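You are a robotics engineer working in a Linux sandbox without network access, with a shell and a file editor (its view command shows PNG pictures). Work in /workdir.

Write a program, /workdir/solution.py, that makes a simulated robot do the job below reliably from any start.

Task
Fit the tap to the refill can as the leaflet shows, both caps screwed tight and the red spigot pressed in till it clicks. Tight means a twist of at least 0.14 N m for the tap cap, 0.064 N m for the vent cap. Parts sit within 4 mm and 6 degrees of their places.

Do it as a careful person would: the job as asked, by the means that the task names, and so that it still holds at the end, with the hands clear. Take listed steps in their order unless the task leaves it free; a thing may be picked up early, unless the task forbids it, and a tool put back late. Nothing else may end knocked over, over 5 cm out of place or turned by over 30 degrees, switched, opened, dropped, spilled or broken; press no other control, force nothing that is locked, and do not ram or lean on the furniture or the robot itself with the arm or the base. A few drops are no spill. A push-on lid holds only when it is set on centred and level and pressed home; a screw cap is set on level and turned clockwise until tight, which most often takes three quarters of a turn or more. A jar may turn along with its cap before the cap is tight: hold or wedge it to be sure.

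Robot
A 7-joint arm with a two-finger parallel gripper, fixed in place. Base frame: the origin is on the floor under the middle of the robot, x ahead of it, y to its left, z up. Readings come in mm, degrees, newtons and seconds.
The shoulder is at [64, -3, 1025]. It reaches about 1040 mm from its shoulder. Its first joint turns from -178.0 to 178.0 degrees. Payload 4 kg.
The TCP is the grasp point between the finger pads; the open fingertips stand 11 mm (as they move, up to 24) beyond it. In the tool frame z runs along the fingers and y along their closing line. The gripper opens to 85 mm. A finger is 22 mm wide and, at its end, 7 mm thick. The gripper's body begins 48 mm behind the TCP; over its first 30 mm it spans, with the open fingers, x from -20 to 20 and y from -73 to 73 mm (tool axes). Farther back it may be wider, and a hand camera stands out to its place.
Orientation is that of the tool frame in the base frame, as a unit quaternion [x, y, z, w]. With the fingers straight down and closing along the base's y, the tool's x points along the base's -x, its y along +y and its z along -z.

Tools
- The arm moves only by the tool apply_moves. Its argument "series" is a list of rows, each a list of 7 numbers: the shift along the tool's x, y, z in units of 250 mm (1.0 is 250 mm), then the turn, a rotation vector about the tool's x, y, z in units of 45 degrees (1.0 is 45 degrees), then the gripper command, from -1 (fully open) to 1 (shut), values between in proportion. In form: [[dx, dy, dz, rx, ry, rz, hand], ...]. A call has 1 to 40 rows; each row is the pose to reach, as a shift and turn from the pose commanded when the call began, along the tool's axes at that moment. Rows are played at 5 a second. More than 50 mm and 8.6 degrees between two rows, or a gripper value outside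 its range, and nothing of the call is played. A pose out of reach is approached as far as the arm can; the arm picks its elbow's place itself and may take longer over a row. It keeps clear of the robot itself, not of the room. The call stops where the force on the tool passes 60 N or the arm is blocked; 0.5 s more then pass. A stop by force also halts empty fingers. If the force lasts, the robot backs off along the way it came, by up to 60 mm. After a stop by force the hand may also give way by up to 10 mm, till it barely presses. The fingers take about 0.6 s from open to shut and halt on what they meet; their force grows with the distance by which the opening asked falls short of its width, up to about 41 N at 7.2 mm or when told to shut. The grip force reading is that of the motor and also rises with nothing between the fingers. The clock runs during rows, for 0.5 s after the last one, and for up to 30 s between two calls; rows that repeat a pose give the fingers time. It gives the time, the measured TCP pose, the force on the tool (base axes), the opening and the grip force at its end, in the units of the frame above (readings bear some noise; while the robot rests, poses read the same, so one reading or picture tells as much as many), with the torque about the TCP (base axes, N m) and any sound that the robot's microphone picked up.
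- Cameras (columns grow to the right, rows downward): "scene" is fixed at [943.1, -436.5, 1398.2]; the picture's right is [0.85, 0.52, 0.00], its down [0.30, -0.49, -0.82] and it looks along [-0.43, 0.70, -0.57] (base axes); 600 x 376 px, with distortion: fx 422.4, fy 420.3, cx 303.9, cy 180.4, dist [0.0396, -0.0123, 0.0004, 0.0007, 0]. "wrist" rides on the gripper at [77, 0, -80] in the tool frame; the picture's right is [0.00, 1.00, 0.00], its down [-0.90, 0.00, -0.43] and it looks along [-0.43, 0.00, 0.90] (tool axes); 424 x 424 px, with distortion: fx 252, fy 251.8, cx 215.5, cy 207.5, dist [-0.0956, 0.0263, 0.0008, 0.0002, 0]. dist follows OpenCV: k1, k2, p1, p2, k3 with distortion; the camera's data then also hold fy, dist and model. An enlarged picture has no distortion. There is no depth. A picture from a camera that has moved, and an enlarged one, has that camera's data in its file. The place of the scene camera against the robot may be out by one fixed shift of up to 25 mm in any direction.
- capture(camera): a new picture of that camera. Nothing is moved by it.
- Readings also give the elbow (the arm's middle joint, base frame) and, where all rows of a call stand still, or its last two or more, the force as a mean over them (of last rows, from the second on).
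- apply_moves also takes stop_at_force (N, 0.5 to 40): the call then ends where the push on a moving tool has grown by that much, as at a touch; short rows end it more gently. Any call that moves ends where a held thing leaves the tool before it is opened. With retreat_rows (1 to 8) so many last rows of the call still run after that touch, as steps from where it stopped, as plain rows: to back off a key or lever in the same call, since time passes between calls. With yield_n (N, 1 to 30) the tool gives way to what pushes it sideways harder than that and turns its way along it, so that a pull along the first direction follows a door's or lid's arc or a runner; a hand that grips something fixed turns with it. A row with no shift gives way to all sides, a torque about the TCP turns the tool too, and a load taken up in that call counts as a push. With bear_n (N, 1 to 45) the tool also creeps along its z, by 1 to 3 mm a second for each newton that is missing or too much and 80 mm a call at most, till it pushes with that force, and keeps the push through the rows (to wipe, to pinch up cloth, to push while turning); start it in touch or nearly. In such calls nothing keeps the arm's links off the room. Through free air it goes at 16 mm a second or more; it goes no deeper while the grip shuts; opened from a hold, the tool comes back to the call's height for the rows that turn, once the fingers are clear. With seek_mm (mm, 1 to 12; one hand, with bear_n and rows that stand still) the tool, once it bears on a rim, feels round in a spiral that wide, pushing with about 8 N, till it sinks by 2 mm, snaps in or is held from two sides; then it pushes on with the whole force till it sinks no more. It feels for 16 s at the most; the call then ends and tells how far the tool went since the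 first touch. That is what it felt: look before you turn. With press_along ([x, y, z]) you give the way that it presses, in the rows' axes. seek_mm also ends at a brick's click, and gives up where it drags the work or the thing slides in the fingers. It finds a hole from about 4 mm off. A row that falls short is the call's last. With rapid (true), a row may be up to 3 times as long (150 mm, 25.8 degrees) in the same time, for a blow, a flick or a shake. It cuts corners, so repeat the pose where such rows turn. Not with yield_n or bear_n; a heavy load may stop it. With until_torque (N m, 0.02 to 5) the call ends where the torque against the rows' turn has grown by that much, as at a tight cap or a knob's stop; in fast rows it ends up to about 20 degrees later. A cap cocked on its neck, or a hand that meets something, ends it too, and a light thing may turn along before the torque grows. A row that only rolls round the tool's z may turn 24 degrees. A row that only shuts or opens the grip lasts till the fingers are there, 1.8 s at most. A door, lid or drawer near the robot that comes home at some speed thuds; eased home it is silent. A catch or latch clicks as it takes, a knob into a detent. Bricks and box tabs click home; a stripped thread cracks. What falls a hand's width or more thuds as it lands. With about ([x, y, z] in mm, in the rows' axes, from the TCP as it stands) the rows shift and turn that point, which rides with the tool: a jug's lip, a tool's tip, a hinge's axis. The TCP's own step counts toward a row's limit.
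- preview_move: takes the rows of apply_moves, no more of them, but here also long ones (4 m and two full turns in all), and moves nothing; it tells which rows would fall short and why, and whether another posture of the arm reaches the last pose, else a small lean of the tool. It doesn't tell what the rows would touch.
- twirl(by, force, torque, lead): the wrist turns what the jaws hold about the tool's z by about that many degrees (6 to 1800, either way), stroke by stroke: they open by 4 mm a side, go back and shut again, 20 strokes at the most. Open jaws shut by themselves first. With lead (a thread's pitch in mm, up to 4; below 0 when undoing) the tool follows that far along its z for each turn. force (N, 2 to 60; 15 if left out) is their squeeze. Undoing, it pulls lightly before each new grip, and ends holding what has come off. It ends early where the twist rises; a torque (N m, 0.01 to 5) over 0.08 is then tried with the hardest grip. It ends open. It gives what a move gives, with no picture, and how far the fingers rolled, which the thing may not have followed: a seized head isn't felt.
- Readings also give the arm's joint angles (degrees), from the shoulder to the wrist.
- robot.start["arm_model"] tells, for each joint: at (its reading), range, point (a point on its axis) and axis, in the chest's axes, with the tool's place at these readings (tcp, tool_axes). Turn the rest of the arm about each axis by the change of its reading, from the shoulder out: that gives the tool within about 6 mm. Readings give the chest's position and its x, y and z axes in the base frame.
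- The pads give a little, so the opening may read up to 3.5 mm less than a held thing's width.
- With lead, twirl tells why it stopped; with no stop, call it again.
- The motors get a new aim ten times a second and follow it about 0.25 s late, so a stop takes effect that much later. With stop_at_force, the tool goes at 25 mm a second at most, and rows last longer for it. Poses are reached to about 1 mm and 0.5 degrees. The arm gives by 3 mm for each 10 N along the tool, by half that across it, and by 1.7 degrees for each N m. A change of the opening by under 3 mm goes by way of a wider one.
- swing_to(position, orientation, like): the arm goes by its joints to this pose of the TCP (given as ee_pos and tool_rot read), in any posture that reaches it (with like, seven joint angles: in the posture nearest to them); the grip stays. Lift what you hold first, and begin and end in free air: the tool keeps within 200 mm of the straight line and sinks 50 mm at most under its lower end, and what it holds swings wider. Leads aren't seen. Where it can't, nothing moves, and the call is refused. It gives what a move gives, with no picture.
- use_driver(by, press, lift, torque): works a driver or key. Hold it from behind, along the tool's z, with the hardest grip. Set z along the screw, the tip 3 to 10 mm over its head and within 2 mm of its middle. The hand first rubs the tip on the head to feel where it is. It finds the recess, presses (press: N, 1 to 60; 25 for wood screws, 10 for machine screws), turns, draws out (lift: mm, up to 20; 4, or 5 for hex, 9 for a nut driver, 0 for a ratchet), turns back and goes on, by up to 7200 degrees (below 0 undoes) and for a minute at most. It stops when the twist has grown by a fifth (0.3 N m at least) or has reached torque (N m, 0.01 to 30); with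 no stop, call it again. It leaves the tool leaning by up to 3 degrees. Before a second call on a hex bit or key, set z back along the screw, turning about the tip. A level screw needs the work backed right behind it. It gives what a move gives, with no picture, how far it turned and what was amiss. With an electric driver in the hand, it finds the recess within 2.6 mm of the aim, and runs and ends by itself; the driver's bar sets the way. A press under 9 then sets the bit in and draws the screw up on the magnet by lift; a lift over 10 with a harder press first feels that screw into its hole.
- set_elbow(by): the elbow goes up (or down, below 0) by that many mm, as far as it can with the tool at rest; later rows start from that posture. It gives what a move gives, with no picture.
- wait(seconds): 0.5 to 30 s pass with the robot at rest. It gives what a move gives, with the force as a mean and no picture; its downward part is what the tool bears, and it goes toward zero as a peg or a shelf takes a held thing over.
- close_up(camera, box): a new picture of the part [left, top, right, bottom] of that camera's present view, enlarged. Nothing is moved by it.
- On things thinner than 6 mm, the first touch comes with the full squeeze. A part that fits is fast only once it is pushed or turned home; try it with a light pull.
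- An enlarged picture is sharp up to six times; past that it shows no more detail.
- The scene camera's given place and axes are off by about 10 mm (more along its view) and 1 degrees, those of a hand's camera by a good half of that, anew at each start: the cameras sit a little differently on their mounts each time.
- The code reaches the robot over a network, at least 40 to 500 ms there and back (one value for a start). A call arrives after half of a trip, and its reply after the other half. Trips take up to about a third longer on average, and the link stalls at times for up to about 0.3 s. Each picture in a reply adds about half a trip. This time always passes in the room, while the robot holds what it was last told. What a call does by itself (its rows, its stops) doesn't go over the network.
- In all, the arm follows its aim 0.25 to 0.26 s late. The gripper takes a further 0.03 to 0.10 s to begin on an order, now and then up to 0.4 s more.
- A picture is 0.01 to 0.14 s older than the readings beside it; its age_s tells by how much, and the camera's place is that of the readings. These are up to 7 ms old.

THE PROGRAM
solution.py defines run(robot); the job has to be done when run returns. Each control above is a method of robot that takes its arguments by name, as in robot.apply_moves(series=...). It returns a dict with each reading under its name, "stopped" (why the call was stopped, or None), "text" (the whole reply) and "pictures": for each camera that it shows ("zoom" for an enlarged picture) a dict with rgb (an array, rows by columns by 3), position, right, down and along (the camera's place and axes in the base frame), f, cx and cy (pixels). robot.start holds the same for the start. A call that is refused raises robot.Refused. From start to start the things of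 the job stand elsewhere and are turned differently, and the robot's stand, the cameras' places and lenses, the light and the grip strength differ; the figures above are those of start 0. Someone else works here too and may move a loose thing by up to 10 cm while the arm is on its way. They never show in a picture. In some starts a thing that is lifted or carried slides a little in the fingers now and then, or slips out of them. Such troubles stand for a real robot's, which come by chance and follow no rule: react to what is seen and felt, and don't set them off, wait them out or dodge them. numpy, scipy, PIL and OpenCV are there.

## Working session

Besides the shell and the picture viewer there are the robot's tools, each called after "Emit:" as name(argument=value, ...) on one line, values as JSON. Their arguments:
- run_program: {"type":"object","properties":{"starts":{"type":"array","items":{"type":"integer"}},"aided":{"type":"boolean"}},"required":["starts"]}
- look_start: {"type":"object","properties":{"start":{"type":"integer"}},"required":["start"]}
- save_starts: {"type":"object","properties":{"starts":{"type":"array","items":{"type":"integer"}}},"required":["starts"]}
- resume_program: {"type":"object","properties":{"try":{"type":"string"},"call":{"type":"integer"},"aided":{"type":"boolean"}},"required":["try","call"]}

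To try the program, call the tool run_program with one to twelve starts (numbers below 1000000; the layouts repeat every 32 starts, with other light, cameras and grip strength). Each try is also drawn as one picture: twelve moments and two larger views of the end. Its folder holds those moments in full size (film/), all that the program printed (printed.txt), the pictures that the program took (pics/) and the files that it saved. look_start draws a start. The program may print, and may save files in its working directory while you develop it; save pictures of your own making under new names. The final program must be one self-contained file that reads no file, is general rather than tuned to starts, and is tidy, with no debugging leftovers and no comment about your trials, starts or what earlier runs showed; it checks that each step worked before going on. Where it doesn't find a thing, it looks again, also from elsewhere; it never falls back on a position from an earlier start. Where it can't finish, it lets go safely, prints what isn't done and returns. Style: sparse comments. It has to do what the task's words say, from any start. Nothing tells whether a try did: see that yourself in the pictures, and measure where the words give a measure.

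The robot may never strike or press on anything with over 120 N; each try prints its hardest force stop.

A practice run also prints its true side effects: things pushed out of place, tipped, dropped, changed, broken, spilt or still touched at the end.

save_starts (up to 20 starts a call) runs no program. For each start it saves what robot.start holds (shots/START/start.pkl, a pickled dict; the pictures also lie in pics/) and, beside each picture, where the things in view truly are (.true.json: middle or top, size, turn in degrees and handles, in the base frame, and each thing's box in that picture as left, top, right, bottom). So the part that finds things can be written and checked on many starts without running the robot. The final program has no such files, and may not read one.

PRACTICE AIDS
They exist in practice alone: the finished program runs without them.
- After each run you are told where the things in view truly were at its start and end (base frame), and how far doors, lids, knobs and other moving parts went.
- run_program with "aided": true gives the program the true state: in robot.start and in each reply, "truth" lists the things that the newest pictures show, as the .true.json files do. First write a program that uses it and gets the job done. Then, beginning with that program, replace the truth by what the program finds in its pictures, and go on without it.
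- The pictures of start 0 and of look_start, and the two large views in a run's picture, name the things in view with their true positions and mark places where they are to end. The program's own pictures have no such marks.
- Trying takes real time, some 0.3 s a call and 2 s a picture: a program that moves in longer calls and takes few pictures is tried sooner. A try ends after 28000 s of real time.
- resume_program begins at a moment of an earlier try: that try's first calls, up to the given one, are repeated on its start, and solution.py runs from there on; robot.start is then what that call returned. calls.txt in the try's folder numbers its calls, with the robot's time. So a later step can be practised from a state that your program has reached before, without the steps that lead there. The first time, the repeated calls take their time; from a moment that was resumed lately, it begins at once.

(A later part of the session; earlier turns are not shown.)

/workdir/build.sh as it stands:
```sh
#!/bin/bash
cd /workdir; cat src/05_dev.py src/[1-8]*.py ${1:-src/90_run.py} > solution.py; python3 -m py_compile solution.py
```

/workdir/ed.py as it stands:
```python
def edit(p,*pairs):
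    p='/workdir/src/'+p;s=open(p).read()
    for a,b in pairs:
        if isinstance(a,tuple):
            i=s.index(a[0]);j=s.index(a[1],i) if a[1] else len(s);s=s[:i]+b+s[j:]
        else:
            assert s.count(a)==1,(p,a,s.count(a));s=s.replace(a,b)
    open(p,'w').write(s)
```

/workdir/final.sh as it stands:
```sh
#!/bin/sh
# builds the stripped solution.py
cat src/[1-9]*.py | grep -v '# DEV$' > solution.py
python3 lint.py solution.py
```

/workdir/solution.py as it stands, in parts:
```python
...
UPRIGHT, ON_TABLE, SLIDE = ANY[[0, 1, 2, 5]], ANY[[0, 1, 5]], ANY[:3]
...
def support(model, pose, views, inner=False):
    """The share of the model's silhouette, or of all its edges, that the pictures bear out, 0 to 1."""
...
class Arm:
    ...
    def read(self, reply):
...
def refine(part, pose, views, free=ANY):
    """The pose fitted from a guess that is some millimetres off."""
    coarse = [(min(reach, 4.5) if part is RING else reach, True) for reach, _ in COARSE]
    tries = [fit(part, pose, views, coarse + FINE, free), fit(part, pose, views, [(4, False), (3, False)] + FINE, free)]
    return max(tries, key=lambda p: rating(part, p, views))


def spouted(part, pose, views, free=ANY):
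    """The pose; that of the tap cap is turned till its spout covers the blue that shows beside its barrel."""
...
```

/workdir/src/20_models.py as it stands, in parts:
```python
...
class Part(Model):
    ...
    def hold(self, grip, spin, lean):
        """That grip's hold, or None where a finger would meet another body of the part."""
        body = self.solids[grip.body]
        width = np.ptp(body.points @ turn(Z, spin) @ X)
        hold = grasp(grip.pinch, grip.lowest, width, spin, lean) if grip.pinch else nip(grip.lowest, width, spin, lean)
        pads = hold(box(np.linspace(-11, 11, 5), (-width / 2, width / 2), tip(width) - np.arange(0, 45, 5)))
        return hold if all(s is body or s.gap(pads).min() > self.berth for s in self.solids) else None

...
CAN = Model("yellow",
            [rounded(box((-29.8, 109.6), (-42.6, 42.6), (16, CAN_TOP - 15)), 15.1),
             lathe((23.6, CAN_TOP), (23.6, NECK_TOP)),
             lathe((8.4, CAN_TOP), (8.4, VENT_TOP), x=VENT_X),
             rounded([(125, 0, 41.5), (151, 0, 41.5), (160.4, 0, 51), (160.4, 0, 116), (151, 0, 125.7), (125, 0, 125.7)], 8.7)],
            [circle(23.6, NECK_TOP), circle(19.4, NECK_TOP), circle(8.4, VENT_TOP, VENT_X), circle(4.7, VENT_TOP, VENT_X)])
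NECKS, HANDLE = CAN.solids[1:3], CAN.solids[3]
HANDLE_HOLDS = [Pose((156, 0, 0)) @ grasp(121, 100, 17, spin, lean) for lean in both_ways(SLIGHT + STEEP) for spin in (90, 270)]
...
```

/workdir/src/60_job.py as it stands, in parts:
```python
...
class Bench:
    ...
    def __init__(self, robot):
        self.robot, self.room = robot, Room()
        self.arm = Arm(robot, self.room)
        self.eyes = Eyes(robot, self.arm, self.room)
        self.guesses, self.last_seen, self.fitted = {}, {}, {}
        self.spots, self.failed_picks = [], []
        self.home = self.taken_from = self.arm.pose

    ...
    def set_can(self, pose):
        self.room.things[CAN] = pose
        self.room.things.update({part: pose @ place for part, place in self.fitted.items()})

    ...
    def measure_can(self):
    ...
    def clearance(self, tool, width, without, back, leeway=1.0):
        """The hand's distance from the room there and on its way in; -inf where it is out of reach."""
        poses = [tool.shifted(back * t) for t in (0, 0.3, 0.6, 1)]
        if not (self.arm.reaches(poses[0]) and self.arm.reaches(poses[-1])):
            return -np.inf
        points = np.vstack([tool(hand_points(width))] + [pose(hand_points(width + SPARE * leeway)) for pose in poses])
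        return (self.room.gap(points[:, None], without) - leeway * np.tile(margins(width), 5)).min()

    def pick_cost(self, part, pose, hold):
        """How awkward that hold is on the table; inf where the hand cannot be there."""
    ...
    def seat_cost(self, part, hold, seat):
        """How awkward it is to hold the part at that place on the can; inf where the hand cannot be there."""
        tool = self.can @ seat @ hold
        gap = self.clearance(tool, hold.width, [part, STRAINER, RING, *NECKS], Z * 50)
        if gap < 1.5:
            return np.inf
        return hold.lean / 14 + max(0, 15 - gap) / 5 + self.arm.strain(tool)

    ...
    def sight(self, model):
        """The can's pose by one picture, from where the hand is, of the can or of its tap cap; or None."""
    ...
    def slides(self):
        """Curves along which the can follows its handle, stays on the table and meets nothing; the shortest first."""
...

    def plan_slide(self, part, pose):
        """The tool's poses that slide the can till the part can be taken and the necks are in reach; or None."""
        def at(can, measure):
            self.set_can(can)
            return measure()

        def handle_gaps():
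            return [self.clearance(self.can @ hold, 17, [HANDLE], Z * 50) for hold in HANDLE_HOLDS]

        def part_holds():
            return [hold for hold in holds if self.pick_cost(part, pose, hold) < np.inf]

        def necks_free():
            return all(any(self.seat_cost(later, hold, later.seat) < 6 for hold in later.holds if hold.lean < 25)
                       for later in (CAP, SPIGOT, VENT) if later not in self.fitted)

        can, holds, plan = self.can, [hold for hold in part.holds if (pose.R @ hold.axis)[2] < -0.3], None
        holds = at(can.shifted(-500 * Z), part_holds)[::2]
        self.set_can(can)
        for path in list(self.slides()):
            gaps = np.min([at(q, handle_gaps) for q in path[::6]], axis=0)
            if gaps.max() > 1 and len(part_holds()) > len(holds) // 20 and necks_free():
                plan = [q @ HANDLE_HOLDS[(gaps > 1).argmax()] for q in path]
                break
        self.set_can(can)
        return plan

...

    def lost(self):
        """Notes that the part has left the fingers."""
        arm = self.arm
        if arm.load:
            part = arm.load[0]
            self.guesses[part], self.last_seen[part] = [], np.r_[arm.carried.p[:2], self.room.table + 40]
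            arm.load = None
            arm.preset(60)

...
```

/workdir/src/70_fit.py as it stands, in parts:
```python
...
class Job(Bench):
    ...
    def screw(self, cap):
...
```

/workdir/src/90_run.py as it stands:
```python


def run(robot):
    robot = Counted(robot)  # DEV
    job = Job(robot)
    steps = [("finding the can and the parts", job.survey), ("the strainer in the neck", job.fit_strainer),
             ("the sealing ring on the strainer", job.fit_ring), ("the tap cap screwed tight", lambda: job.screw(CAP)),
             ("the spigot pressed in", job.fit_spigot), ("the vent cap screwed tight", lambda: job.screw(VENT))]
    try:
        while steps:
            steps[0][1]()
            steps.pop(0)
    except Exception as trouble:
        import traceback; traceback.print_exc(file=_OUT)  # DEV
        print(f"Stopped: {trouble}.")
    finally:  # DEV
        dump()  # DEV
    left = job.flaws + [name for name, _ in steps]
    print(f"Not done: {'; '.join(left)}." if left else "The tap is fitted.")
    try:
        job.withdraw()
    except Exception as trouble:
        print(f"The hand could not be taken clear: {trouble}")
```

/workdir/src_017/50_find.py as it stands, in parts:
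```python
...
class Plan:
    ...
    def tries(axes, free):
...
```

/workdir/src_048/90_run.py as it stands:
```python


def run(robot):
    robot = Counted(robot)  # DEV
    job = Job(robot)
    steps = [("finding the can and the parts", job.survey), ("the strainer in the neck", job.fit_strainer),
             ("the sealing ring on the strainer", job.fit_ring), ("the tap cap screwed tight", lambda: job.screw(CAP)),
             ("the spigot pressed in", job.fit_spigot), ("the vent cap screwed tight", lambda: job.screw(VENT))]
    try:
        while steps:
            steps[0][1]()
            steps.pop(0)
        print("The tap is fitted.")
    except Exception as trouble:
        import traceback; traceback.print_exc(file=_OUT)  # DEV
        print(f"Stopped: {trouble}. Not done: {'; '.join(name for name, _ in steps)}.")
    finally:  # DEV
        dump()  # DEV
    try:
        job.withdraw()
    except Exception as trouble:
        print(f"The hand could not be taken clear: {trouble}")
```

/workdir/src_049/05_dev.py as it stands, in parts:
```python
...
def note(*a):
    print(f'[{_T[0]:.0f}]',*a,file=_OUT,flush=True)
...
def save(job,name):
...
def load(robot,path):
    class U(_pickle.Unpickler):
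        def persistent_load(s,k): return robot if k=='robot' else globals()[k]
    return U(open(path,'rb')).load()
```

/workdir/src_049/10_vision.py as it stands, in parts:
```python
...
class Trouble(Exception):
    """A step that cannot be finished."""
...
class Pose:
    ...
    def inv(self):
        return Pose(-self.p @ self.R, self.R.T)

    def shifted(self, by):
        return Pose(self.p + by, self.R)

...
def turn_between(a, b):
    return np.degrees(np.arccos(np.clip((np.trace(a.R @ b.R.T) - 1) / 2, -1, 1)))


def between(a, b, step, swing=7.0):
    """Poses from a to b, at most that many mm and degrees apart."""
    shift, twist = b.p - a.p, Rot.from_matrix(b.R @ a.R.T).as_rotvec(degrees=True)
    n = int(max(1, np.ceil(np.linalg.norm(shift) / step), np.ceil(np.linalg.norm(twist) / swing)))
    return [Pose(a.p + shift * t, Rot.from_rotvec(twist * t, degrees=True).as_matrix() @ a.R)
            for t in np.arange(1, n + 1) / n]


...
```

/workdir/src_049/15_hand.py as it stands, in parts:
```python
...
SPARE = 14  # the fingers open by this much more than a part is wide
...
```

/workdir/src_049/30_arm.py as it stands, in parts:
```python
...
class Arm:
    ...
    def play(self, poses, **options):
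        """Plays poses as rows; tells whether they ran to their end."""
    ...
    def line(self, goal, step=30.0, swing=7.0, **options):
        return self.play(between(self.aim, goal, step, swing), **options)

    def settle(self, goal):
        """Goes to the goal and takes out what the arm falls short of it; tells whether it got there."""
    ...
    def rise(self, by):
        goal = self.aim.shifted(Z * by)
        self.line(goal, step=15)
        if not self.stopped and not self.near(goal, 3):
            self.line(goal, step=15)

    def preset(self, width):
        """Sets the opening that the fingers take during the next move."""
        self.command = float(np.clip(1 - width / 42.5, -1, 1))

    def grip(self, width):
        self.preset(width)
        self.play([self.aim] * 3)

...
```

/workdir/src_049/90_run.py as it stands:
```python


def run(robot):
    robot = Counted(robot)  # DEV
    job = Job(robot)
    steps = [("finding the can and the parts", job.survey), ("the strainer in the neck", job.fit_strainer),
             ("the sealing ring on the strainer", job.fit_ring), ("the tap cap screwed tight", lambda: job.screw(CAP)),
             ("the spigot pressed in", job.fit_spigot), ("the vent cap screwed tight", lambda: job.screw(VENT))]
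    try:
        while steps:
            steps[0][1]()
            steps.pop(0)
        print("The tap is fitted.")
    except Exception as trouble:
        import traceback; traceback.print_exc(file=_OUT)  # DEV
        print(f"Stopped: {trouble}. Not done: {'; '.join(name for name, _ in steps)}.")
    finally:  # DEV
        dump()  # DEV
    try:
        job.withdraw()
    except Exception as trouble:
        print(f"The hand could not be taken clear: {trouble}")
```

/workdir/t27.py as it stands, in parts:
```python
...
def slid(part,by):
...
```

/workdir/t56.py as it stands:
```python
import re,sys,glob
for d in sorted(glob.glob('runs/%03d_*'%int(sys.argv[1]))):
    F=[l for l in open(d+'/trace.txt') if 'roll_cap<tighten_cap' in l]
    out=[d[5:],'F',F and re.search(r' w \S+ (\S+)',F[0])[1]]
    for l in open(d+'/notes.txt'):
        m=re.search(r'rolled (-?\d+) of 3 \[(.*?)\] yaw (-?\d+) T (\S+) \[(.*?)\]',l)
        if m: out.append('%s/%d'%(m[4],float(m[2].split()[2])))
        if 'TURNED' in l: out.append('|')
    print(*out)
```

```bash
cd /workdir; grep -E "spout turned|RESET|ring under|snagged|blocked|Traceback" runs/051_start*/notes.txt | cut -c1-150; python3 t56.py 051 | cut -c1-260; ./final.sh; sed -n 2052p solution.py; grep -n -i -E "# DEV|note\(|inject|start [0-9]|open\(" solution.py | head; head -30 solution.py; tail -22 solution.py
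```

```text
051_start48 F 26.2 0.34/151 0.5/150 0.4/149 | |
051_start53 F 21.7 0.37/151 0.36/150 | |
051_start59 F 35.2 0.47/152 0.56/151 | |
051_start80 F 22.5 0.38/152 0.49/151 | |
051_start81 F 29.4 0.49/151 0.6/151 | |
051_start82 F 35.8 0.48/151 0.38/150 | |
UNDEFINED top pairs
2233 lines; longest 135 ; over 130: [2052]
suspect: [(88, 'return np.degrees(np.arccos(np.clip((np.trace(a.R @ b.R.T) -')]
            seen = max([refine(cap, self.can @ place, [view], UPRIGHT[2:]), *tries], key=lambda p: support(cap, p, [view], inner=True))
"""Fits the tap to the refill can: strainer, sealing ring, tap cap, spigot, vent cap."""
import collections
import contextlib
import functools
import itertools

import cv2
import numpy as np
from scipy.linalg import block_diag
from scipy.ndimage import maximum_filter1d
from scipy.optimize import least_squares
from scipy.spatial import ConvexHull, cKDTree
from scipy.spatial.transform import Rotation as Rot

X, Y, Z = np.eye(3)


class Trouble(Exception):
    """A step that cannot be finished."""


# ---------------------------------------------------------------- geometry

def unit(v):
    return v / np.linalg.norm(v)


def turn(axis, degrees):
    return Rot.from_rotvec(unit(axis) * degrees, degrees=True).as_matrix()

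        arm.load = None
        arm.preset(85)
        arm.travel(self.home)


def run(robot):
    job = Job(robot)
    steps = [("finding the can and the parts", job.survey), ("the strainer in the neck", job.fit_strainer),
             ("the sealing ring on the strainer", job.fit_ring), ("the tap cap screwed tight", lambda: job.screw(CAP)),
             ("the spigot pressed in", job.fit_spigot), ("the vent cap screwed tight", lambda: job.screw(VENT))]
    try:
        while steps:
            steps[0][1]()
            steps.pop(0)
    except Exception as trouble:
        print(f"Stopped: {trouble}.")
    left = job.flaws + [name for name, _ in steps]
    print(f"Not done: {'; '.join(left)}." if left else "The tap is fitted.")
    try:
        job.withdraw()
    except Exception as trouble:
        print(f"The hand could not be taken clear: {trouble}")
```

```bash
cd /workdir; cat > /tmp/e.py <<'E'
exec(open('/workdir/ed.py').read())
edit('70_fit.py',
('''            seen = max([refine(cap, self.can @ place, [view], UPRIGHT[2:]), *tries], key=lambda p: support(cap, p, [view], inner=True))
            seen = spouted(cap, seen, [view], UPRIGHT[2:])
''','''            tries.insert(0, refine(cap, self.can @ place, [view], UPRIGHT[2:]))
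            seen = spouted(cap, max(tries, key=lambda p: support(cap, p, [view], inner=True)), [view], UPRIGHT[2:])
'''))
E
python3 /tmp/e.py; ./final.sh; grep -n "#" solution.py | cut -c1-170; python3 -c "
import runpy; m=runpy.run_path('/workdir/solution.py'); print('run' in m)"; cp solution.py final_051.py; cp -r src src_051; md5sum solution.py; ls runs | sed 's/.*start//' | sort -nu | tr '\n' ' '
```

```text
UNDEFINED top pairs
2233 lines; longest 130 ; over 130: []
suspect: [(88, 'return np.degrees(np.arccos(np.clip((np.trace(a.R @ b.R.T) -')]
22:# ---------------------------------------------------------------- geometry
200:# ---------------------------------------------------------------- pictures
401:# ---------------------------------------------------------------- the hand, in the tool frame
403:SPARE = 14  # the fingers open by this much more than a part is wide
476:# ---------------------------------------------------------------- the things, in mm, each standing on its origin
544:# The can's origin is under its big neck, x runs to its handle, and the label faces -y.
584:# The leaflet's x runs along its foot and y up its slope; the wedge takes in its stand.
590:# ---------------------------------------------------------------- the arm
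872:# ---------------------------------------------------------------- looking
994:# ---------------------------------------------------------------- finding things
1302:# ---------------------------------------------------------------- finding and handling the parts
1547:                # A slanting wing rolls up flat between the pads.
1870:# ---------------------------------------------------------------- the job
1872:ON, OFF = -1, 1  # the ways in which a cap turns, seen from above
2150:        # The cap is set on turned back by what its thread takes, so that it ends as the leaflet shows.
2163:            # A cap that has not sunk may be caught by the thread all the same, so it gets a second try.
2187:            # With its wing well across, it is left standing loosely in the bore and taken anew.
True
18e0cde512026239520624eb6698249a  solution.py
0 1 2 3 4 5 6 7 8 9 10 11 12 13 14 15 16 17 18 19 20 21 22 23 24 25 26 27 32 33 34 35 36 37 38 39 40 41 42 43 44 45 46 47 48 49 50 51 52 53 54 55 56 57 58 59 64 65 66 67 68 69 70 71 72 73 74 75 76 77 78 79 80 81 82 96 97 98 99 100 101 102 103 104 105 106 107 108 109 110 111 129 130 131 132 133 134 135 136 137 139 140 
```

Emit:
run_program(starts=[28,29,30,31,83,84])

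```text
start 28: the program ran to its end; ended at 1159 s after 550 calls; force stops 0; side effects: none; picture: runs/052_start28/film.png
truly, at the start (base frame, mm): refill can middle [253.0, 427.0, 823.0], turned 11.0 degrees; strainer cup middle [589.0, 79.0, 759.0], turned -133.0 degrees; sealing ring middle [461.0, 193.0, 764.0], turned -51.0 degrees; tap cap middle [384.0, 287.0, 765.0], turned -81.0 degrees; tap spigot middle [602.0, 252.0, 771.0], turned 148.0 degrees; vent cap middle [586.0, 29.0, 748.0], turned -90.0 degrees
truly, at the end (base frame, mm): refill can middle [254.0, 427.0, 823.0], turned 12.0 degrees; tap cap middle [191.0, 409.0, 918.0], turned 14.0 degrees; tap spigot middle [190.0, 413.0, 941.0], turned 11.0 degrees; vent cap middle [283.0, 433.0, 896.0], turned -119.0 degrees
The tap is fitted.

start 29: the program ran to its end; ended at 629 s after 355 calls; force stops 0; side effects: none; picture: runs/052_start29/film.png
truly, at the start (base frame, mm): refill can middle [379.0, 505.0, 823.0], turned 84.0 degrees; strainer cup middle [405.0, 242.0, 761.0], turned -38.0 degrees; sealing ring middle [497.0, 132.0, 764.0], turned -45.0 degrees; tap cap middle [471.0, 330.0, 765.0], turned 20.0 degrees; tap spigot middle [607.0, 85.0, 771.0], turned -4.0 degrees; vent cap middle [644.0, 24.0, 748.0], turned 135.0 degrees; tap parts board middle [569.0, 145.0, 758.0], turned -45.0 degrees; tap leaflet middle [719.0, 319.0, 873.0], turned -43.0 degrees
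truly, at the end (base frame, mm): refill can middle [380.0, 506.0, 823.0], turned 82.0 degrees; tap cap middle [375.0, 441.0, 918.0], turned 83.0 degrees; tap spigot middle [371.0, 441.0, 941.0], turned 83.0 degrees; vent cap middle [384.0, 535.0, 896.0], turned 98.0 degrees; tap parts board middle [569.0, 145.0, 758.0], turned -45.0 degrees; tap leaflet middle [719.0, 319.0, 873.0], turned -43.0 degrees
The tap is fitted.

start 30: the program ran to its end; ended at 966 s after 518 calls; force stops 0; side effects: none; picture: runs/052_start30/film.png
truly, at the start (base frame, mm): refill can middle [422.0, 505.0, 823.0], turned 146.0 degrees; strainer cup middle [530.0, 375.0, 761.0], turned -92.0 degrees; sealing ring middle [568.0, 274.0, 764.0], turned -45.0 degrees; tap cap middle [728.0, 144.0, 765.0], turned 10.0 degrees; tap spigot middle [455.0, 296.0, 761.0], turned -44.0 degrees; vent cap middle [655.0, 349.0, 758.0], turned -55.0 degrees; tap parts board middle [640.0, 286.0, 758.0], turned -45.0 degrees; tap leaflet middle [759.0, 484.0, 873.0], turned -47.0 degrees
truly, at the end (base frame, mm): refill can middle [418.0, 504.0, 823.0], turned 149.0 degrees; tap cap middle [476.0, 474.0, 918.0], turned 151.0 degrees; tap spigot middle [474.0, 470.0, 941.0], turned -28.0 degrees; vent cap middle [392.0, 519.0, 896.0], turned -117.0 degrees; tap parts board middle [640.0, 286.0, 758.0], turned -45.0 degrees; tap leaflet middle [759.0, 484.0, 873.0], turned -47.0 degrees
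The tap is fitted.

start 31: the program ran to its end; ended at 764 s after 384 calls; force stops 0; side effects: none; picture: runs/052_start31/film.png
truly, at the start (base frame, mm): refill can middle [327.0, 450.0, 823.0], turned 94.0 degrees; strainer cup middle [387.0, 202.0, 761.0], turned 162.0 degrees; sealing ring middle [536.0, 82.0, 764.0], turned -29.0 degrees; tap cap middle [583.0, 237.0, 772.0], turned 60.0 degrees; tap spigot middle [506.0, 247.0, 761.0], turned 5.0 degrees; vent cap middle [413.0, 310.0, 748.0], turned -138.0 degrees
truly, at the end (base frame, mm): refill can middle [327.0, 450.0, 823.0], turned 93.0 degrees; tap cap middle [334.0, 386.0, 918.0], turned 94.0 degrees; tap spigot middle [330.0, 385.0, 941.0], turned 94.0 degrees; vent cap middle [325.0, 480.0, 896.0], turned -115.0 degrees
The tap is fitted.

start 83: the program ran to its end; ended at 741 s after 376 calls; force stops 0; side effects: none; picture: runs/052_start83/film.png
truly, at the start (base frame, mm): refill can middle [421.0, 474.0, 823.0], turned 126.0 degrees; strainer cup middle [573.0, 295.0, 761.0], turned 72.0 degrees; sealing ring middle [617.0, 134.0, 764.0], turned -44.0 degrees; tap cap middle [796.0, 28.0, 765.0], turned -68.0 degrees; tap spigot middle [681.0, 94.0, 771.0], turned -76.0 degrees; vent cap middle [408.0, 305.0, 748.0], turned 54.0 degrees
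truly, at the end (base frame, mm): refill can middle [421.0, 474.0, 823.0], turned 125.0 degrees; tap cap middle [461.0, 423.0, 918.0], turned 127.0 degrees; tap spigot middle [458.0, 421.0, 941.0], turned -53.0 degrees; vent cap middle [404.0, 499.0, 896.0], turned 12.0 degrees
The tap is fitted.

start 84: the program ran to its end; ended at 573 s after 320 calls; force stops 0; side effects: none; picture: runs/052_start84/film.png
truly, at the start (base frame, mm): refill can middle [264.0, 557.0, 823.0], turned 97.0 degrees; strainer cup middle [460.0, 332.0, 761.0], turned -98.0 degrees; sealing ring middle [532.0, 168.0, 764.0], turned -45.0 degrees; tap cap middle [644.0, 216.0, 775.0], turned 30.0 degrees; tap spigot middle [467.0, 137.0, 761.0], turned -1.0 degrees; vent cap middle [519.0, 289.0, 748.0], turned 75.0 degrees; tap parts board middle [605.0, 180.0, 758.0], turned -45.0 degrees
truly, at the end (base frame, mm): refill can middle [263.0, 556.0, 823.0], turned 92.0 degrees; tap cap middle [269.0, 491.0, 918.0], turned 93.0 degrees; tap spigot middle [265.0, 491.0, 941.0], turned 93.0 degrees; vent cap middle [262.0, 586.0, 896.0], turned 22.0 degrees; tap parts board middle [605.0, 180.0, 758.0], turned -45.0 degrees
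The tap is fitted.
```

View /workdir/runs/052_start28/film.png

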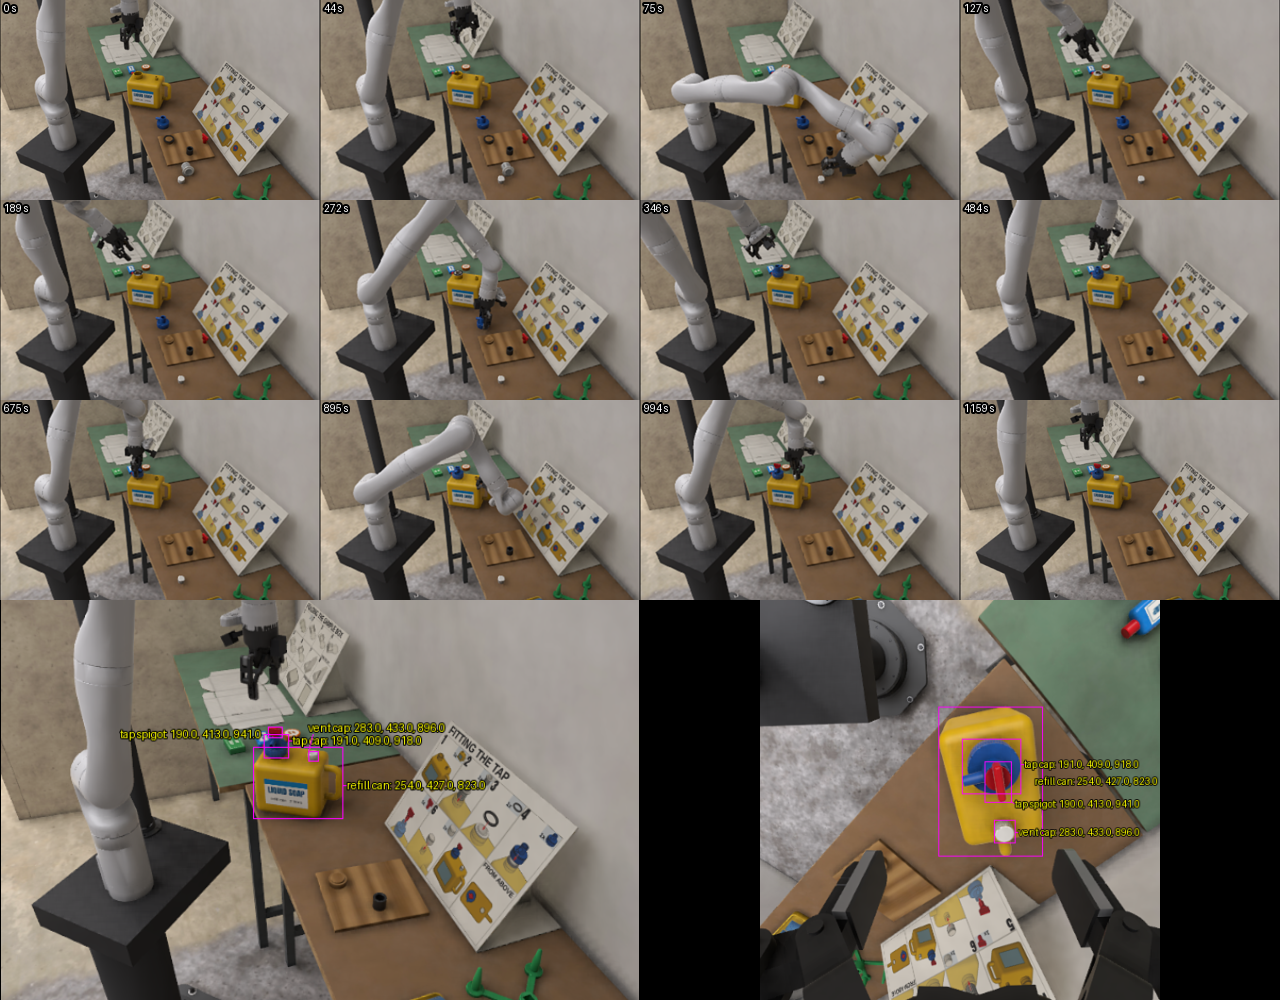

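View /workdir/runs/052_start30/film.png

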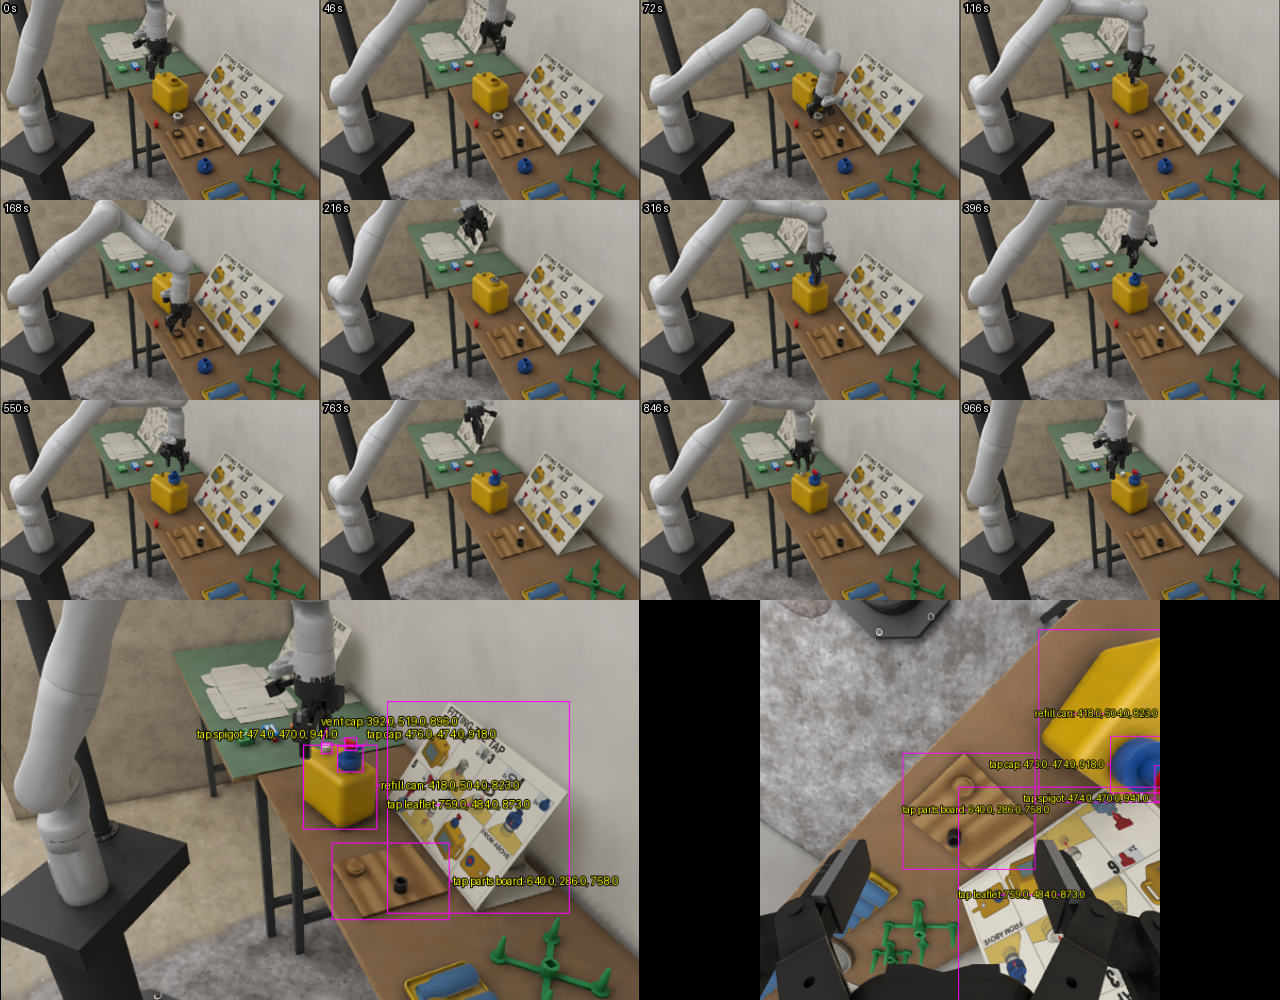

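```bash
cd /workdir; ls runs/052_start28; ls runs/052_start28/pics | wc -l; ls runs/052_start28/pics | head -6; cat runs/052_start28/printed.txt; tail -3 runs/052_start28/calls.txt
```

```text
calls.txt
film
film.png
pics
printed.txt
solution.py
308
000_scene.json
000_scene.png
000_wrist.json
000_wrist.png
004_zoom.json
004_zoom.png
The tap is fitted.
548 1154.7 s apply_moves
549 1155.0 s close_up
550 1159.2 s apply_moves
```

Emit:
run_program(starts=[86,87,88,162,167,173])

```text
start 86: the program ran to its end; ended at 1174 s after 585 calls; force stops 0; side effects: none; picture: runs/053_start86/film.png
truly, at the start (base frame, mm): refill can middle [464.0, 360.0, 823.0], turned 54.0 degrees; strainer cup middle [555.0, 267.0, 761.0], turned -126.0 degrees; sealing ring middle [614.0, 15.0, 764.0], turned -39.0 degrees; tap cap middle [463.0, 163.0, 765.0], turned -18.0 degrees; tap spigot middle [646.0, 180.0, 761.0], turned -46.0 degrees; vent cap middle [514.0, 57.0, 748.0], turned -16.0 degrees
truly, at the end (base frame, mm): refill can middle [462.0, 361.0, 823.0], turned 55.0 degrees; tap cap middle [428.0, 306.0, 918.0], turned 55.0 degrees; tap spigot middle [425.0, 308.0, 941.0], turned 55.0 degrees; vent cap middle [480.0, 386.0, 896.0], turned -66.0 degrees
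The tap is fitted.

start 87: the program ran to its end; ended at 773 s after 434 calls; force stops 0; side effects: none; picture: runs/053_start87/film.png
truly, at the start (base frame, mm): refill can middle [400.0, 526.0, 823.0], turned -173.0 degrees; strainer cup middle [564.0, 631.0, 761.0], turned -54.0 degrees; sealing ring middle [571.0, 263.0, 764.0], turned -43.0 degrees; tap cap middle [451.0, 343.0, 765.0], turned 146.0 degrees; tap spigot middle [561.0, 382.0, 761.0], turned -83.0 degrees; vent cap middle [769.0, 234.0, 748.0], turned 63.0 degrees
truly, at the end (base frame, mm): refill can middle [327.0, 515.0, 823.0], turned -178.0 degrees; tap cap middle [392.0, 522.0, 918.0], turned -176.0 degrees; tap spigot middle [392.0, 518.0, 941.0], turned 5.0 degrees; vent cap middle [297.0, 514.0, 896.0], turned 60.0 degrees
The tap is fitted.

start 88: the program ran to its end; ended at 822 s after 403 calls; force stops 0; side effects: none; picture: runs/053_start88/film.png
truly, at the start (base frame, mm): refill can middle [340.0, 561.0, 823.0], turned -67.0 degrees; strainer cup middle [690.0, 288.0, 771.0], turned -27.0 degrees; sealing ring middle [608.0, 213.0, 764.0], turned -44.0 degrees; tap cap middle [536.0, 458.0, 765.0], turned -165.0 degrees; tap spigot middle [762.0, 143.0, 761.0], turned -130.0 degrees; vent cap middle [564.0, 350.0, 748.0], turned 6.0 degrees
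truly, at the end (base frame, mm): refill can middle [336.0, 563.0, 823.0], turned -72.0 degrees; tap cap middle [313.0, 624.0, 918.0], turned -72.0 degrees; tap spigot middle [317.0, 625.0, 941.0], turned -72.0 degrees; vent cap middle [346.0, 534.0, 896.0], turned -97.0 degrees
The tap is fitted.

start 162: the program ran to its end; ended at 751 s after 387 calls; force stops 0; side effects: none; picture: runs/053_start162/film.png
truly, at the start (base frame, mm): refill can middle [489.0, 504.0, 823.0], turned 131.0 degrees; strainer cup middle [649.0, 363.0, 761.0], turned -36.0 degrees; sealing ring middle [674.0, 168.0, 764.0], turned -45.0 degrees; tap cap middle [464.0, 320.0, 765.0], turned 92.0 degrees; tap spigot middle [577.0, 286.0, 761.0], turned 148.0 degrees; vent cap middle [874.0, 81.0, 748.0], turned -12.0 degrees; soap bar middle [138.0, 605.0, 751.0], turned -41.0 degrees
truly, at the end (base frame, mm): refill can middle [489.0, 504.0, 823.0], turned 131.0 degrees; tap cap middle [535.0, 457.0, 918.0], turned 132.0 degrees; tap spigot middle [532.0, 454.0, 941.0], turned 131.0 degrees; vent cap middle [470.0, 526.0, 896.0], turned -72.0 degrees; soap bar middle [138.0, 605.0, 751.0], turned -41.0 degrees
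The tap is fitted.

start 167: the program ran to its end; ended at 836 s after 462 calls; force stops 0; side effects: none; picture: runs/053_start167/film.png
truly, at the start (base frame, mm): refill can middle [513.0, 503.0, 823.0], turned -124.0 degrees; strainer cup middle [485.0, 306.0, 761.0], turned 148.0 degrees; sealing ring middle [638.0, 192.0, 764.0], turned -48.0 degrees; tap cap middle [656.0, 371.0, 765.0], turned -85.0 degrees; tap spigot middle [707.0, 144.0, 771.0], turned -23.0 degrees; vent cap middle [750.0, 69.0, 748.0], turned -54.0 degrees; tap parts board middle [711.0, 201.0, 758.0], turned -48.0 degrees
truly, at the end (base frame, mm): refill can middle [513.0, 506.0, 823.0], turned -127.0 degrees; tap cap middle [549.0, 561.0, 918.0], turned -125.0 degrees; tap spigot middle [552.0, 559.0, 941.0], turned 59.0 degrees; vent cap middle [496.0, 482.0, 896.0], turned -180.0 degrees; tap parts board middle [711.0, 201.0, 758.0], turned -48.0 degrees
The tap is fitted.

start 173: the program ran to its end; ended at 663 s after 380 calls; force stops 0; side effects: none; picture: runs/053_start173/film.png
truly, at the start (base frame, mm): refill can middle [361.0, 342.0, 823.0], turned 17.0 degrees; strainer cup middle [418.0, 190.0, 761.0], turned -153.0 degrees; sealing ring middle [518.0, 114.0, 764.0], turned -53.0 degrees; tap cap middle [649.0, 186.0, 775.0], turned -147.0 degrees; tap spigot middle [633.0, 22.0, 761.0], turned 30.0 degrees; vent cap middle [472.0, 242.0, 748.0], turned 25.0 degrees
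truly, at the end (base frame, mm): refill can middle [363.0, 343.0, 823.0], turned 16.0 degrees; tap cap middle [301.0, 322.0, 918.0], turned 16.0 degrees; tap spigot middle [300.0, 325.0, 941.0], turned 16.0 degrees; vent cap middle [391.0, 351.0, 896.0], turned -82.0 degrees
The tap is fitted.
```

```bash
cd /workdir; cat runs/053_start87/pics/004_zoom.json | head -c 700; echo; cat > t59.py <<'E'
import glob,json,numpy as np
for d in sorted(glob.glob('/workdir/runs/05[23]_start*')):
    js=sorted(glob.glob(d+'/pics/*_zoom.json'),key=lambda f:int(f.split('/')[-1].split('_')[0]))
    J=[json.load(open(f)) for f in js]; f0=J[0]['f']
    wide=[i for i,j in enumerate(J) if abs(j['f']/f0-1)<0.01 and i>=7]
    runs=[i for i in wide if i+1 in wide and i+2 in wide and i-1 not in wide]
    print(d.split('/')[-1],len(J),'wide triples at',[(i,int(J[i]['position'][2])) for i in runs])
E
python3 t59.py
cat > pm.py <<'E'
import glob,sys
from PIL import Image,ImageDraw
d=glob.glob('/workdir/runs/05[23]_start'+sys.argv[1])[0]
fs=sorted(glob.glob(d+'/pics/*_zoom.png'),key=lambda f:int(f.split('/')[-1].split('_')[0]))
ts=[l.split()[1] for l in open(d+'/calls.txt') if 'close_up' in l]
a,b,S,nc=[int(x) for x in sys.argv[2:6]]
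sel=list(range(len(fs)))[a:b];M=Image.new('RGB',(S*nc,S*((len(sel)+nc-1)//nc)))
for k,i in enumerate(sel):
    im=Image.open(fs[i]).convert('RGB').resize((S,S),Image.LANCZOS);ImageDraw.Draw(im).text((2,1),f'{i} {float(ts[i]):.0f}s',fill=(255,0,255));M.paste(im,(k%nc*S,k//nc*S))
M.save('/workdir/v/p%s.png'%sys.argv[1])
E
python3 pm.py 87 0 999 120 13
```

```text
{"position": [578.5, -110.8, 1235.8], "right": [-0.9892, -0.1078, -0.0996], "down": [-0.1395, 0.9013, 0.4102], "along": [0.0456, 0.4197, -0.9065], "f": 229.9, "cx": 215.6, "cy": 208.0, "age_s": 0.043}
052_start28 152 wide triples at [(66, 997), (91, 996), (107, 1170), (138, 994), (142, 993)]
052_start29 98 wide triples at [(49, 998)]
052_start30 135 wide triples at [(50, 998), (77, 998), (114, 994), (118, 993), (124, 995)]
052_start31 113 wide triples at [(47, 998), (51, 997), (67, 1156), (98, 994), (103, 993)]
052_start83 107 wide triples at [(40, 1151), (57, 997), (96, 995)]
052_start84 91 wide triples at [(81, 993)]
053_start162 107 wide triples at [(50, 997), (93, 994)]
053_start167 123 wide triples at [(70, 1163), (108, 993), (114, 993)]
053_start173 111 wide triples at [(49, 997), (66, 1156), (101, 995)]
053_start86 150 wide triples at [(49, 997), (74, 997), (100, 997), (135, 994), (139, 992)]
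053_start87 123 wide triples at [(71, 996), (109, 995), (113, 993)]
053_start88 113 wide triples at [(15, 1172), (96, 993), (100, 992)]
```

View /workdir/runs/053_start87/film.png

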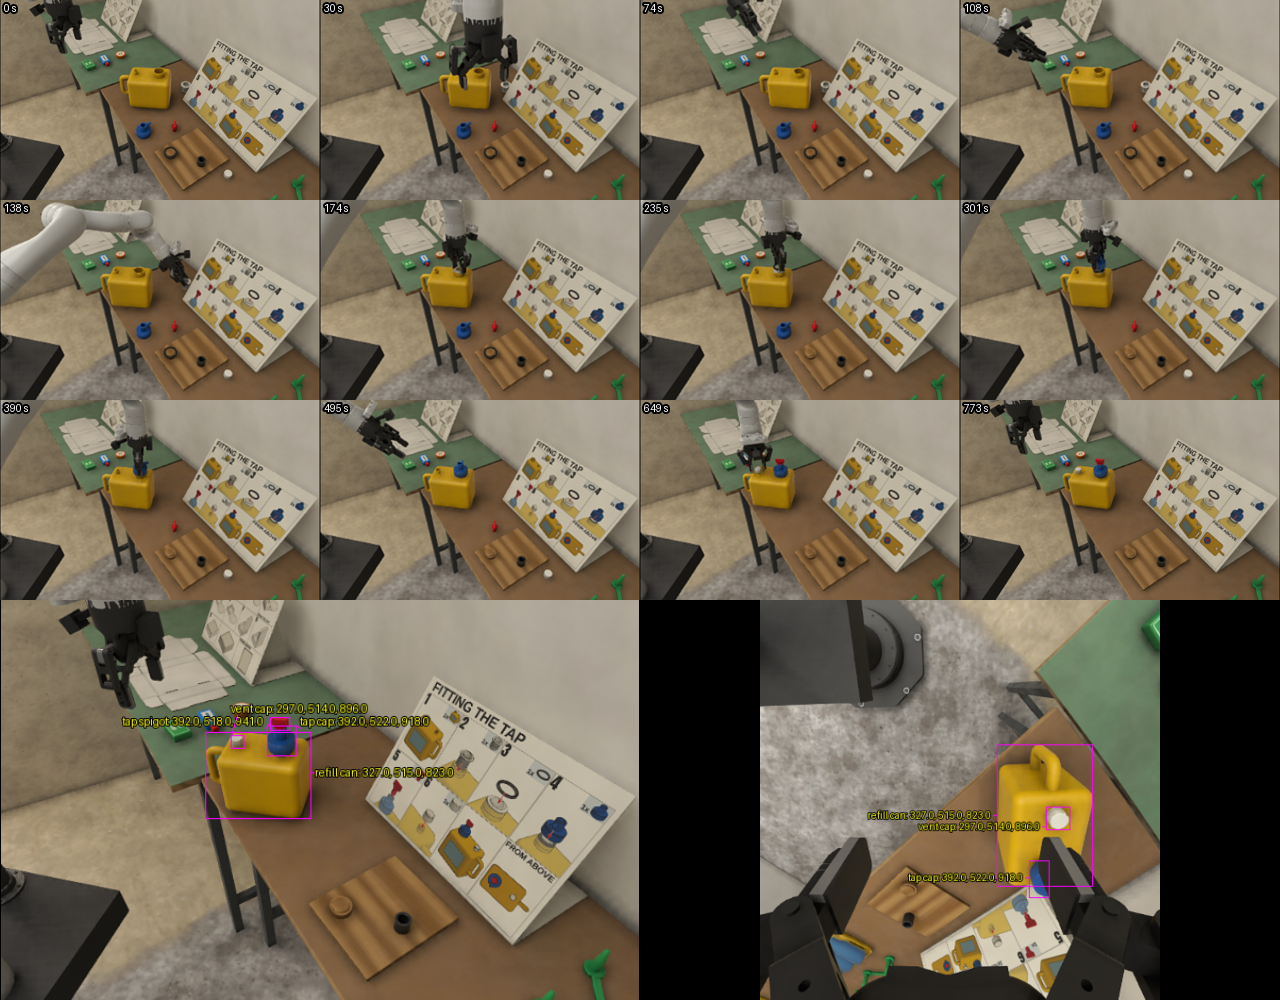

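View /workdir/v/p87.png

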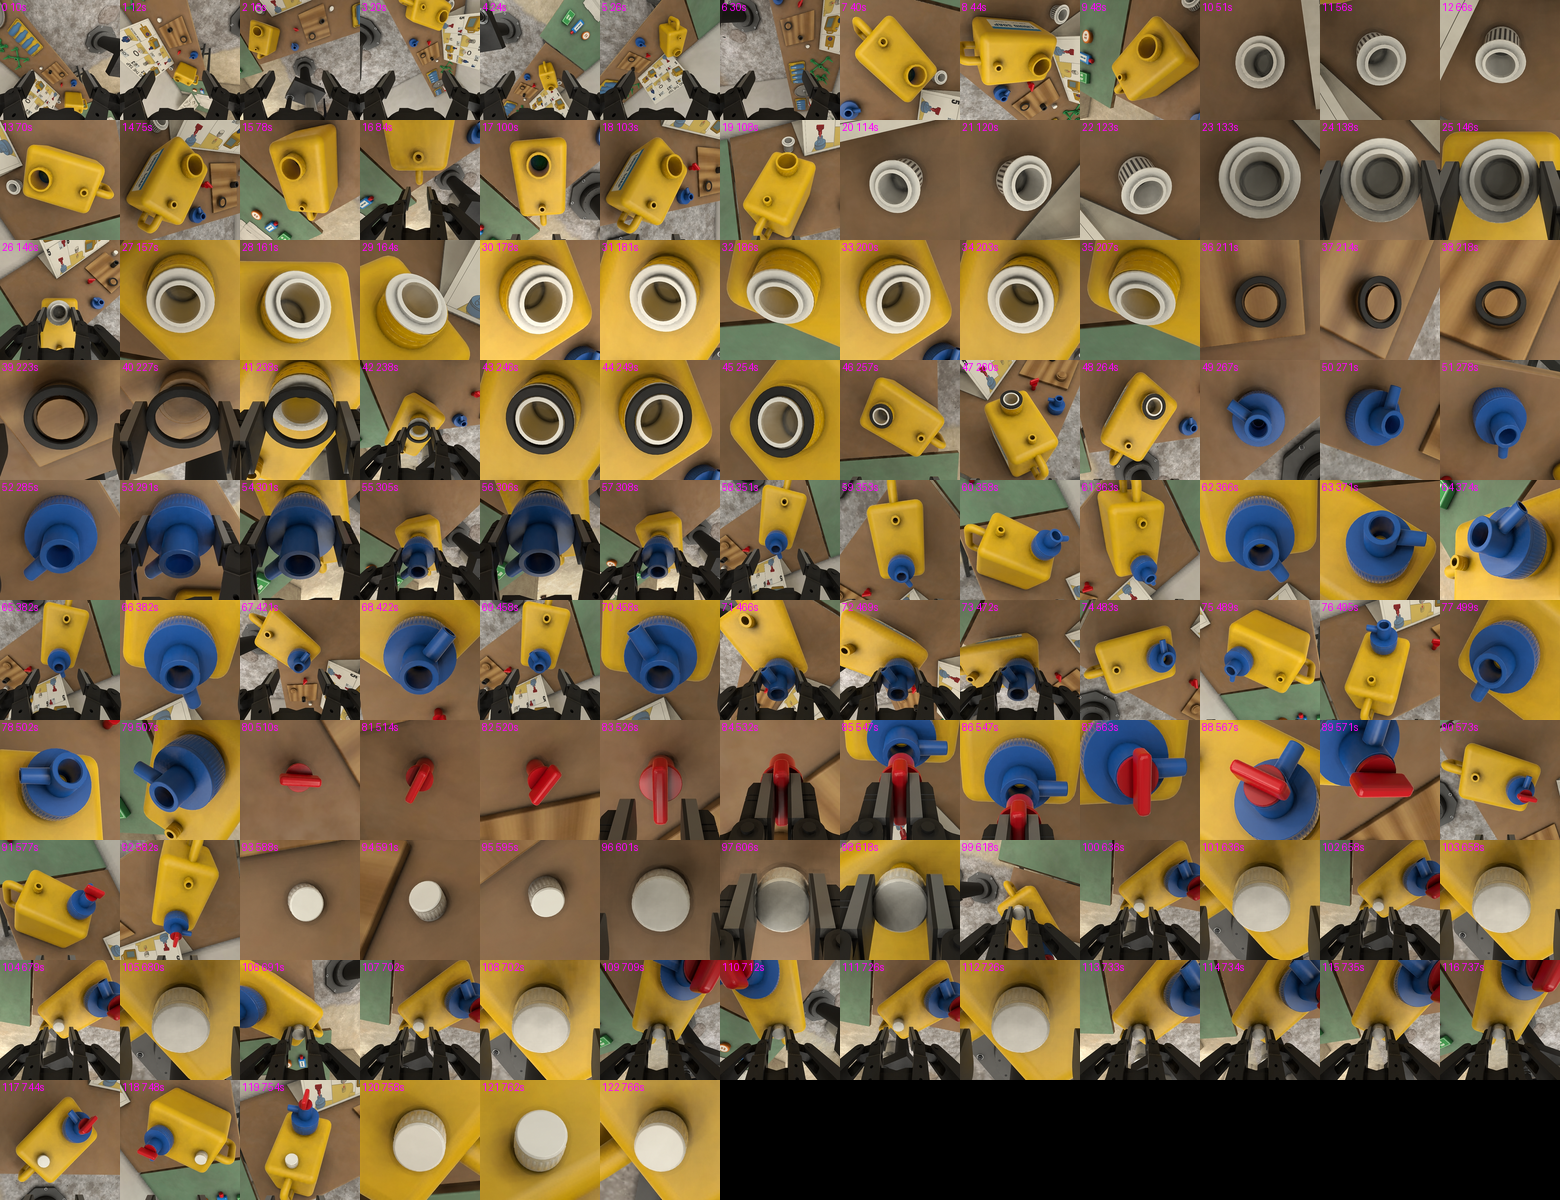

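```bash
cd /workdir; grep -H "make room" runs/0[3-5]*/notes.txt | cut -c1-130; cat > /tmp/e.py <<'E'
exec(open('/workdir/ed.py').read())
edit('60_job.py',
('''        self.spots, self.failed_picks = [], []
''','''        self.spots, self.failed_picks, self.slid = [], [], Pose()
'''),
(('    def plan_slide(self','    def lost(self'),'''    def slide(self, paths, suits=lambda: True):
        """Slides the can by its handle along the first of these curves that the hand can follow and whose end suits."""
        def handle_gaps(can):
            self.set_can(can)
            return [self.clearance(can @ hold, 17, [HANDLE], Z * 50) for hold in HANDLE_HOLDS]

        arm, before, plan = self.arm, self.can, None
        for path in paths:
            free = np.min([handle_gaps(q) for q in path[::6]], axis=0) > 1
            if free.any() and suits():
                plan = [q @ HANDLE_HOLDS[free.argmax()] for q in path]
                break
        self.set_can(before)
        note("make room", plan and (plan[-1].p - plan[0].p, round(turn_between(plan[0], plan[-1])), round(180 - plan[0].tilt)))  # DEV
        arm.preset(17 + SPARE)
        if plan and arm.settle(plan[0].shifted(Z * 50)) and self.sight(CAN):
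            if arm.line(plan[0], step=8, stop_at_force=5):
                arm.grip(0)
                if arm.holds():
                    arm.play([q for a, b in itertools.pairwise(plan) for q in between(a, b, 4)], stop_at_force=20)
                    self.set_can(arm.pose @ plan[0].inv() @ self.can)
                    note("  slid", arm.pose.p - plan[-1].p, arm.force, arm.width, self.can.p, round(self.can.yaw, 1))  # DEV
                arm.grip(17 + SPARE)
            arm.rise(50)
            self.measure_can()
            self.slid = self.slid @ before.inv() @ self.can

    def make_room(self, part, pose):
        """Slides the can away till a part that lies too near it can be taken, with the necks still in reach."""
        def part_holds():
            return [hold for hold in holds if self.pick_cost(part, pose, hold) < np.inf]

        def necks_free():
            return all(any(self.seat_cost(later, hold, later.seat) < 6 for hold in later.holds if hold.lean < 25)
                       for later in (CAP, SPIGOT, VENT) if later not in self.fitted)

        self.measure_can()
        can, holds = self.can, [hold for hold in part.holds if (pose.R @ hold.axis)[2] < -0.3]
        self.set_can(can.shifted(-500 * Z))
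        holds = part_holds()[::2]
        self.set_can(can)
        self.slide(list(self.slides()), lambda: len(part_holds()) > len(holds) // 20 and necks_free())

    def slide_back(self):
        """Undoes the slides that made room."""
        def off(can):
            return np.linalg.norm(can(CAN.middle) - goal(CAN.middle)) + 2 * turn_between(can, goal)

        goal = self.can @ self.slid.inv()
        for _ in range(4):
            if off(self.can) < 30:
                return
            self.measure_can()
            nearer = [path for path in self.slides() if off(path[-1]) < off(self.can) - 10]
            self.slide(sorted(nearer, key=lambda path: off(path[-1])))
        if off(self.can) > 45:
            raise Trouble("the can cannot be slid back")

'''))
edit('90_run.py',('lambda: job.screw(VENT))]','''lambda: job.screw(VENT)),
             ("the can back in its place", job.slide_back)]'''))
E
python3 /tmp/e.py; ./final.sh; ./build.sh
```

```text
runs/034_start105/notes.txt:[228] make room (array([-22.69, -27.3 ,   0.  ]), 15, 0)
runs/034_start105/notes.txt:[920] make room (array([ 107.43, -118.57,    0.  ]), 0, 0)
runs/034_start110/notes.txt:[123] make room (array([ 76.18, -43.39,   0.  ]), 15, 0)
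runs/034_start110/notes.txt:[299] make room (array([-90.7 , -62.15,   0.  ]), 45, 0)
runs/034_start98/notes.txt:[334] make room (array([ 25.98, -30.41,   0.  ]), 0, 0)
runs/034_start98/notes.txt:[648] make room (array([-75.43, -30.84,   0.  ]), 30, 0)
runs/038_start129/notes.txt:[762] make room None
runs/038_start129/notes.txt:[818] make room None
runs/038_start129/notes.txt:[874] make room None
runs/038_start133/notes.txt:[754] make room None
runs/038_start133/notes.txt:[794] make room None
runs/038_start133/notes.txt:[832] make room None
runs/038_start139/notes.txt:[607] make room None
runs/038_start139/notes.txt:[671] make room None
runs/038_start139/notes.txt:[733] make room None
runs/039_start133/notes.txt:[719] make room None
runs/039_start133/notes.txt:[746] make room None
runs/039_start133/notes.txt:[774] make room None
runs/043_start55/notes.txt:[95] make room (array([-67.99, -55.34,   0.  ]), 15, 0)
UNDEFINED top pairs
2247 lines; longest 130 ; over 130: []
suspect: [(88, 'return np.degrees(np.arccos(np.clip((np.trace(a.R @ b.R.T) -')]
```

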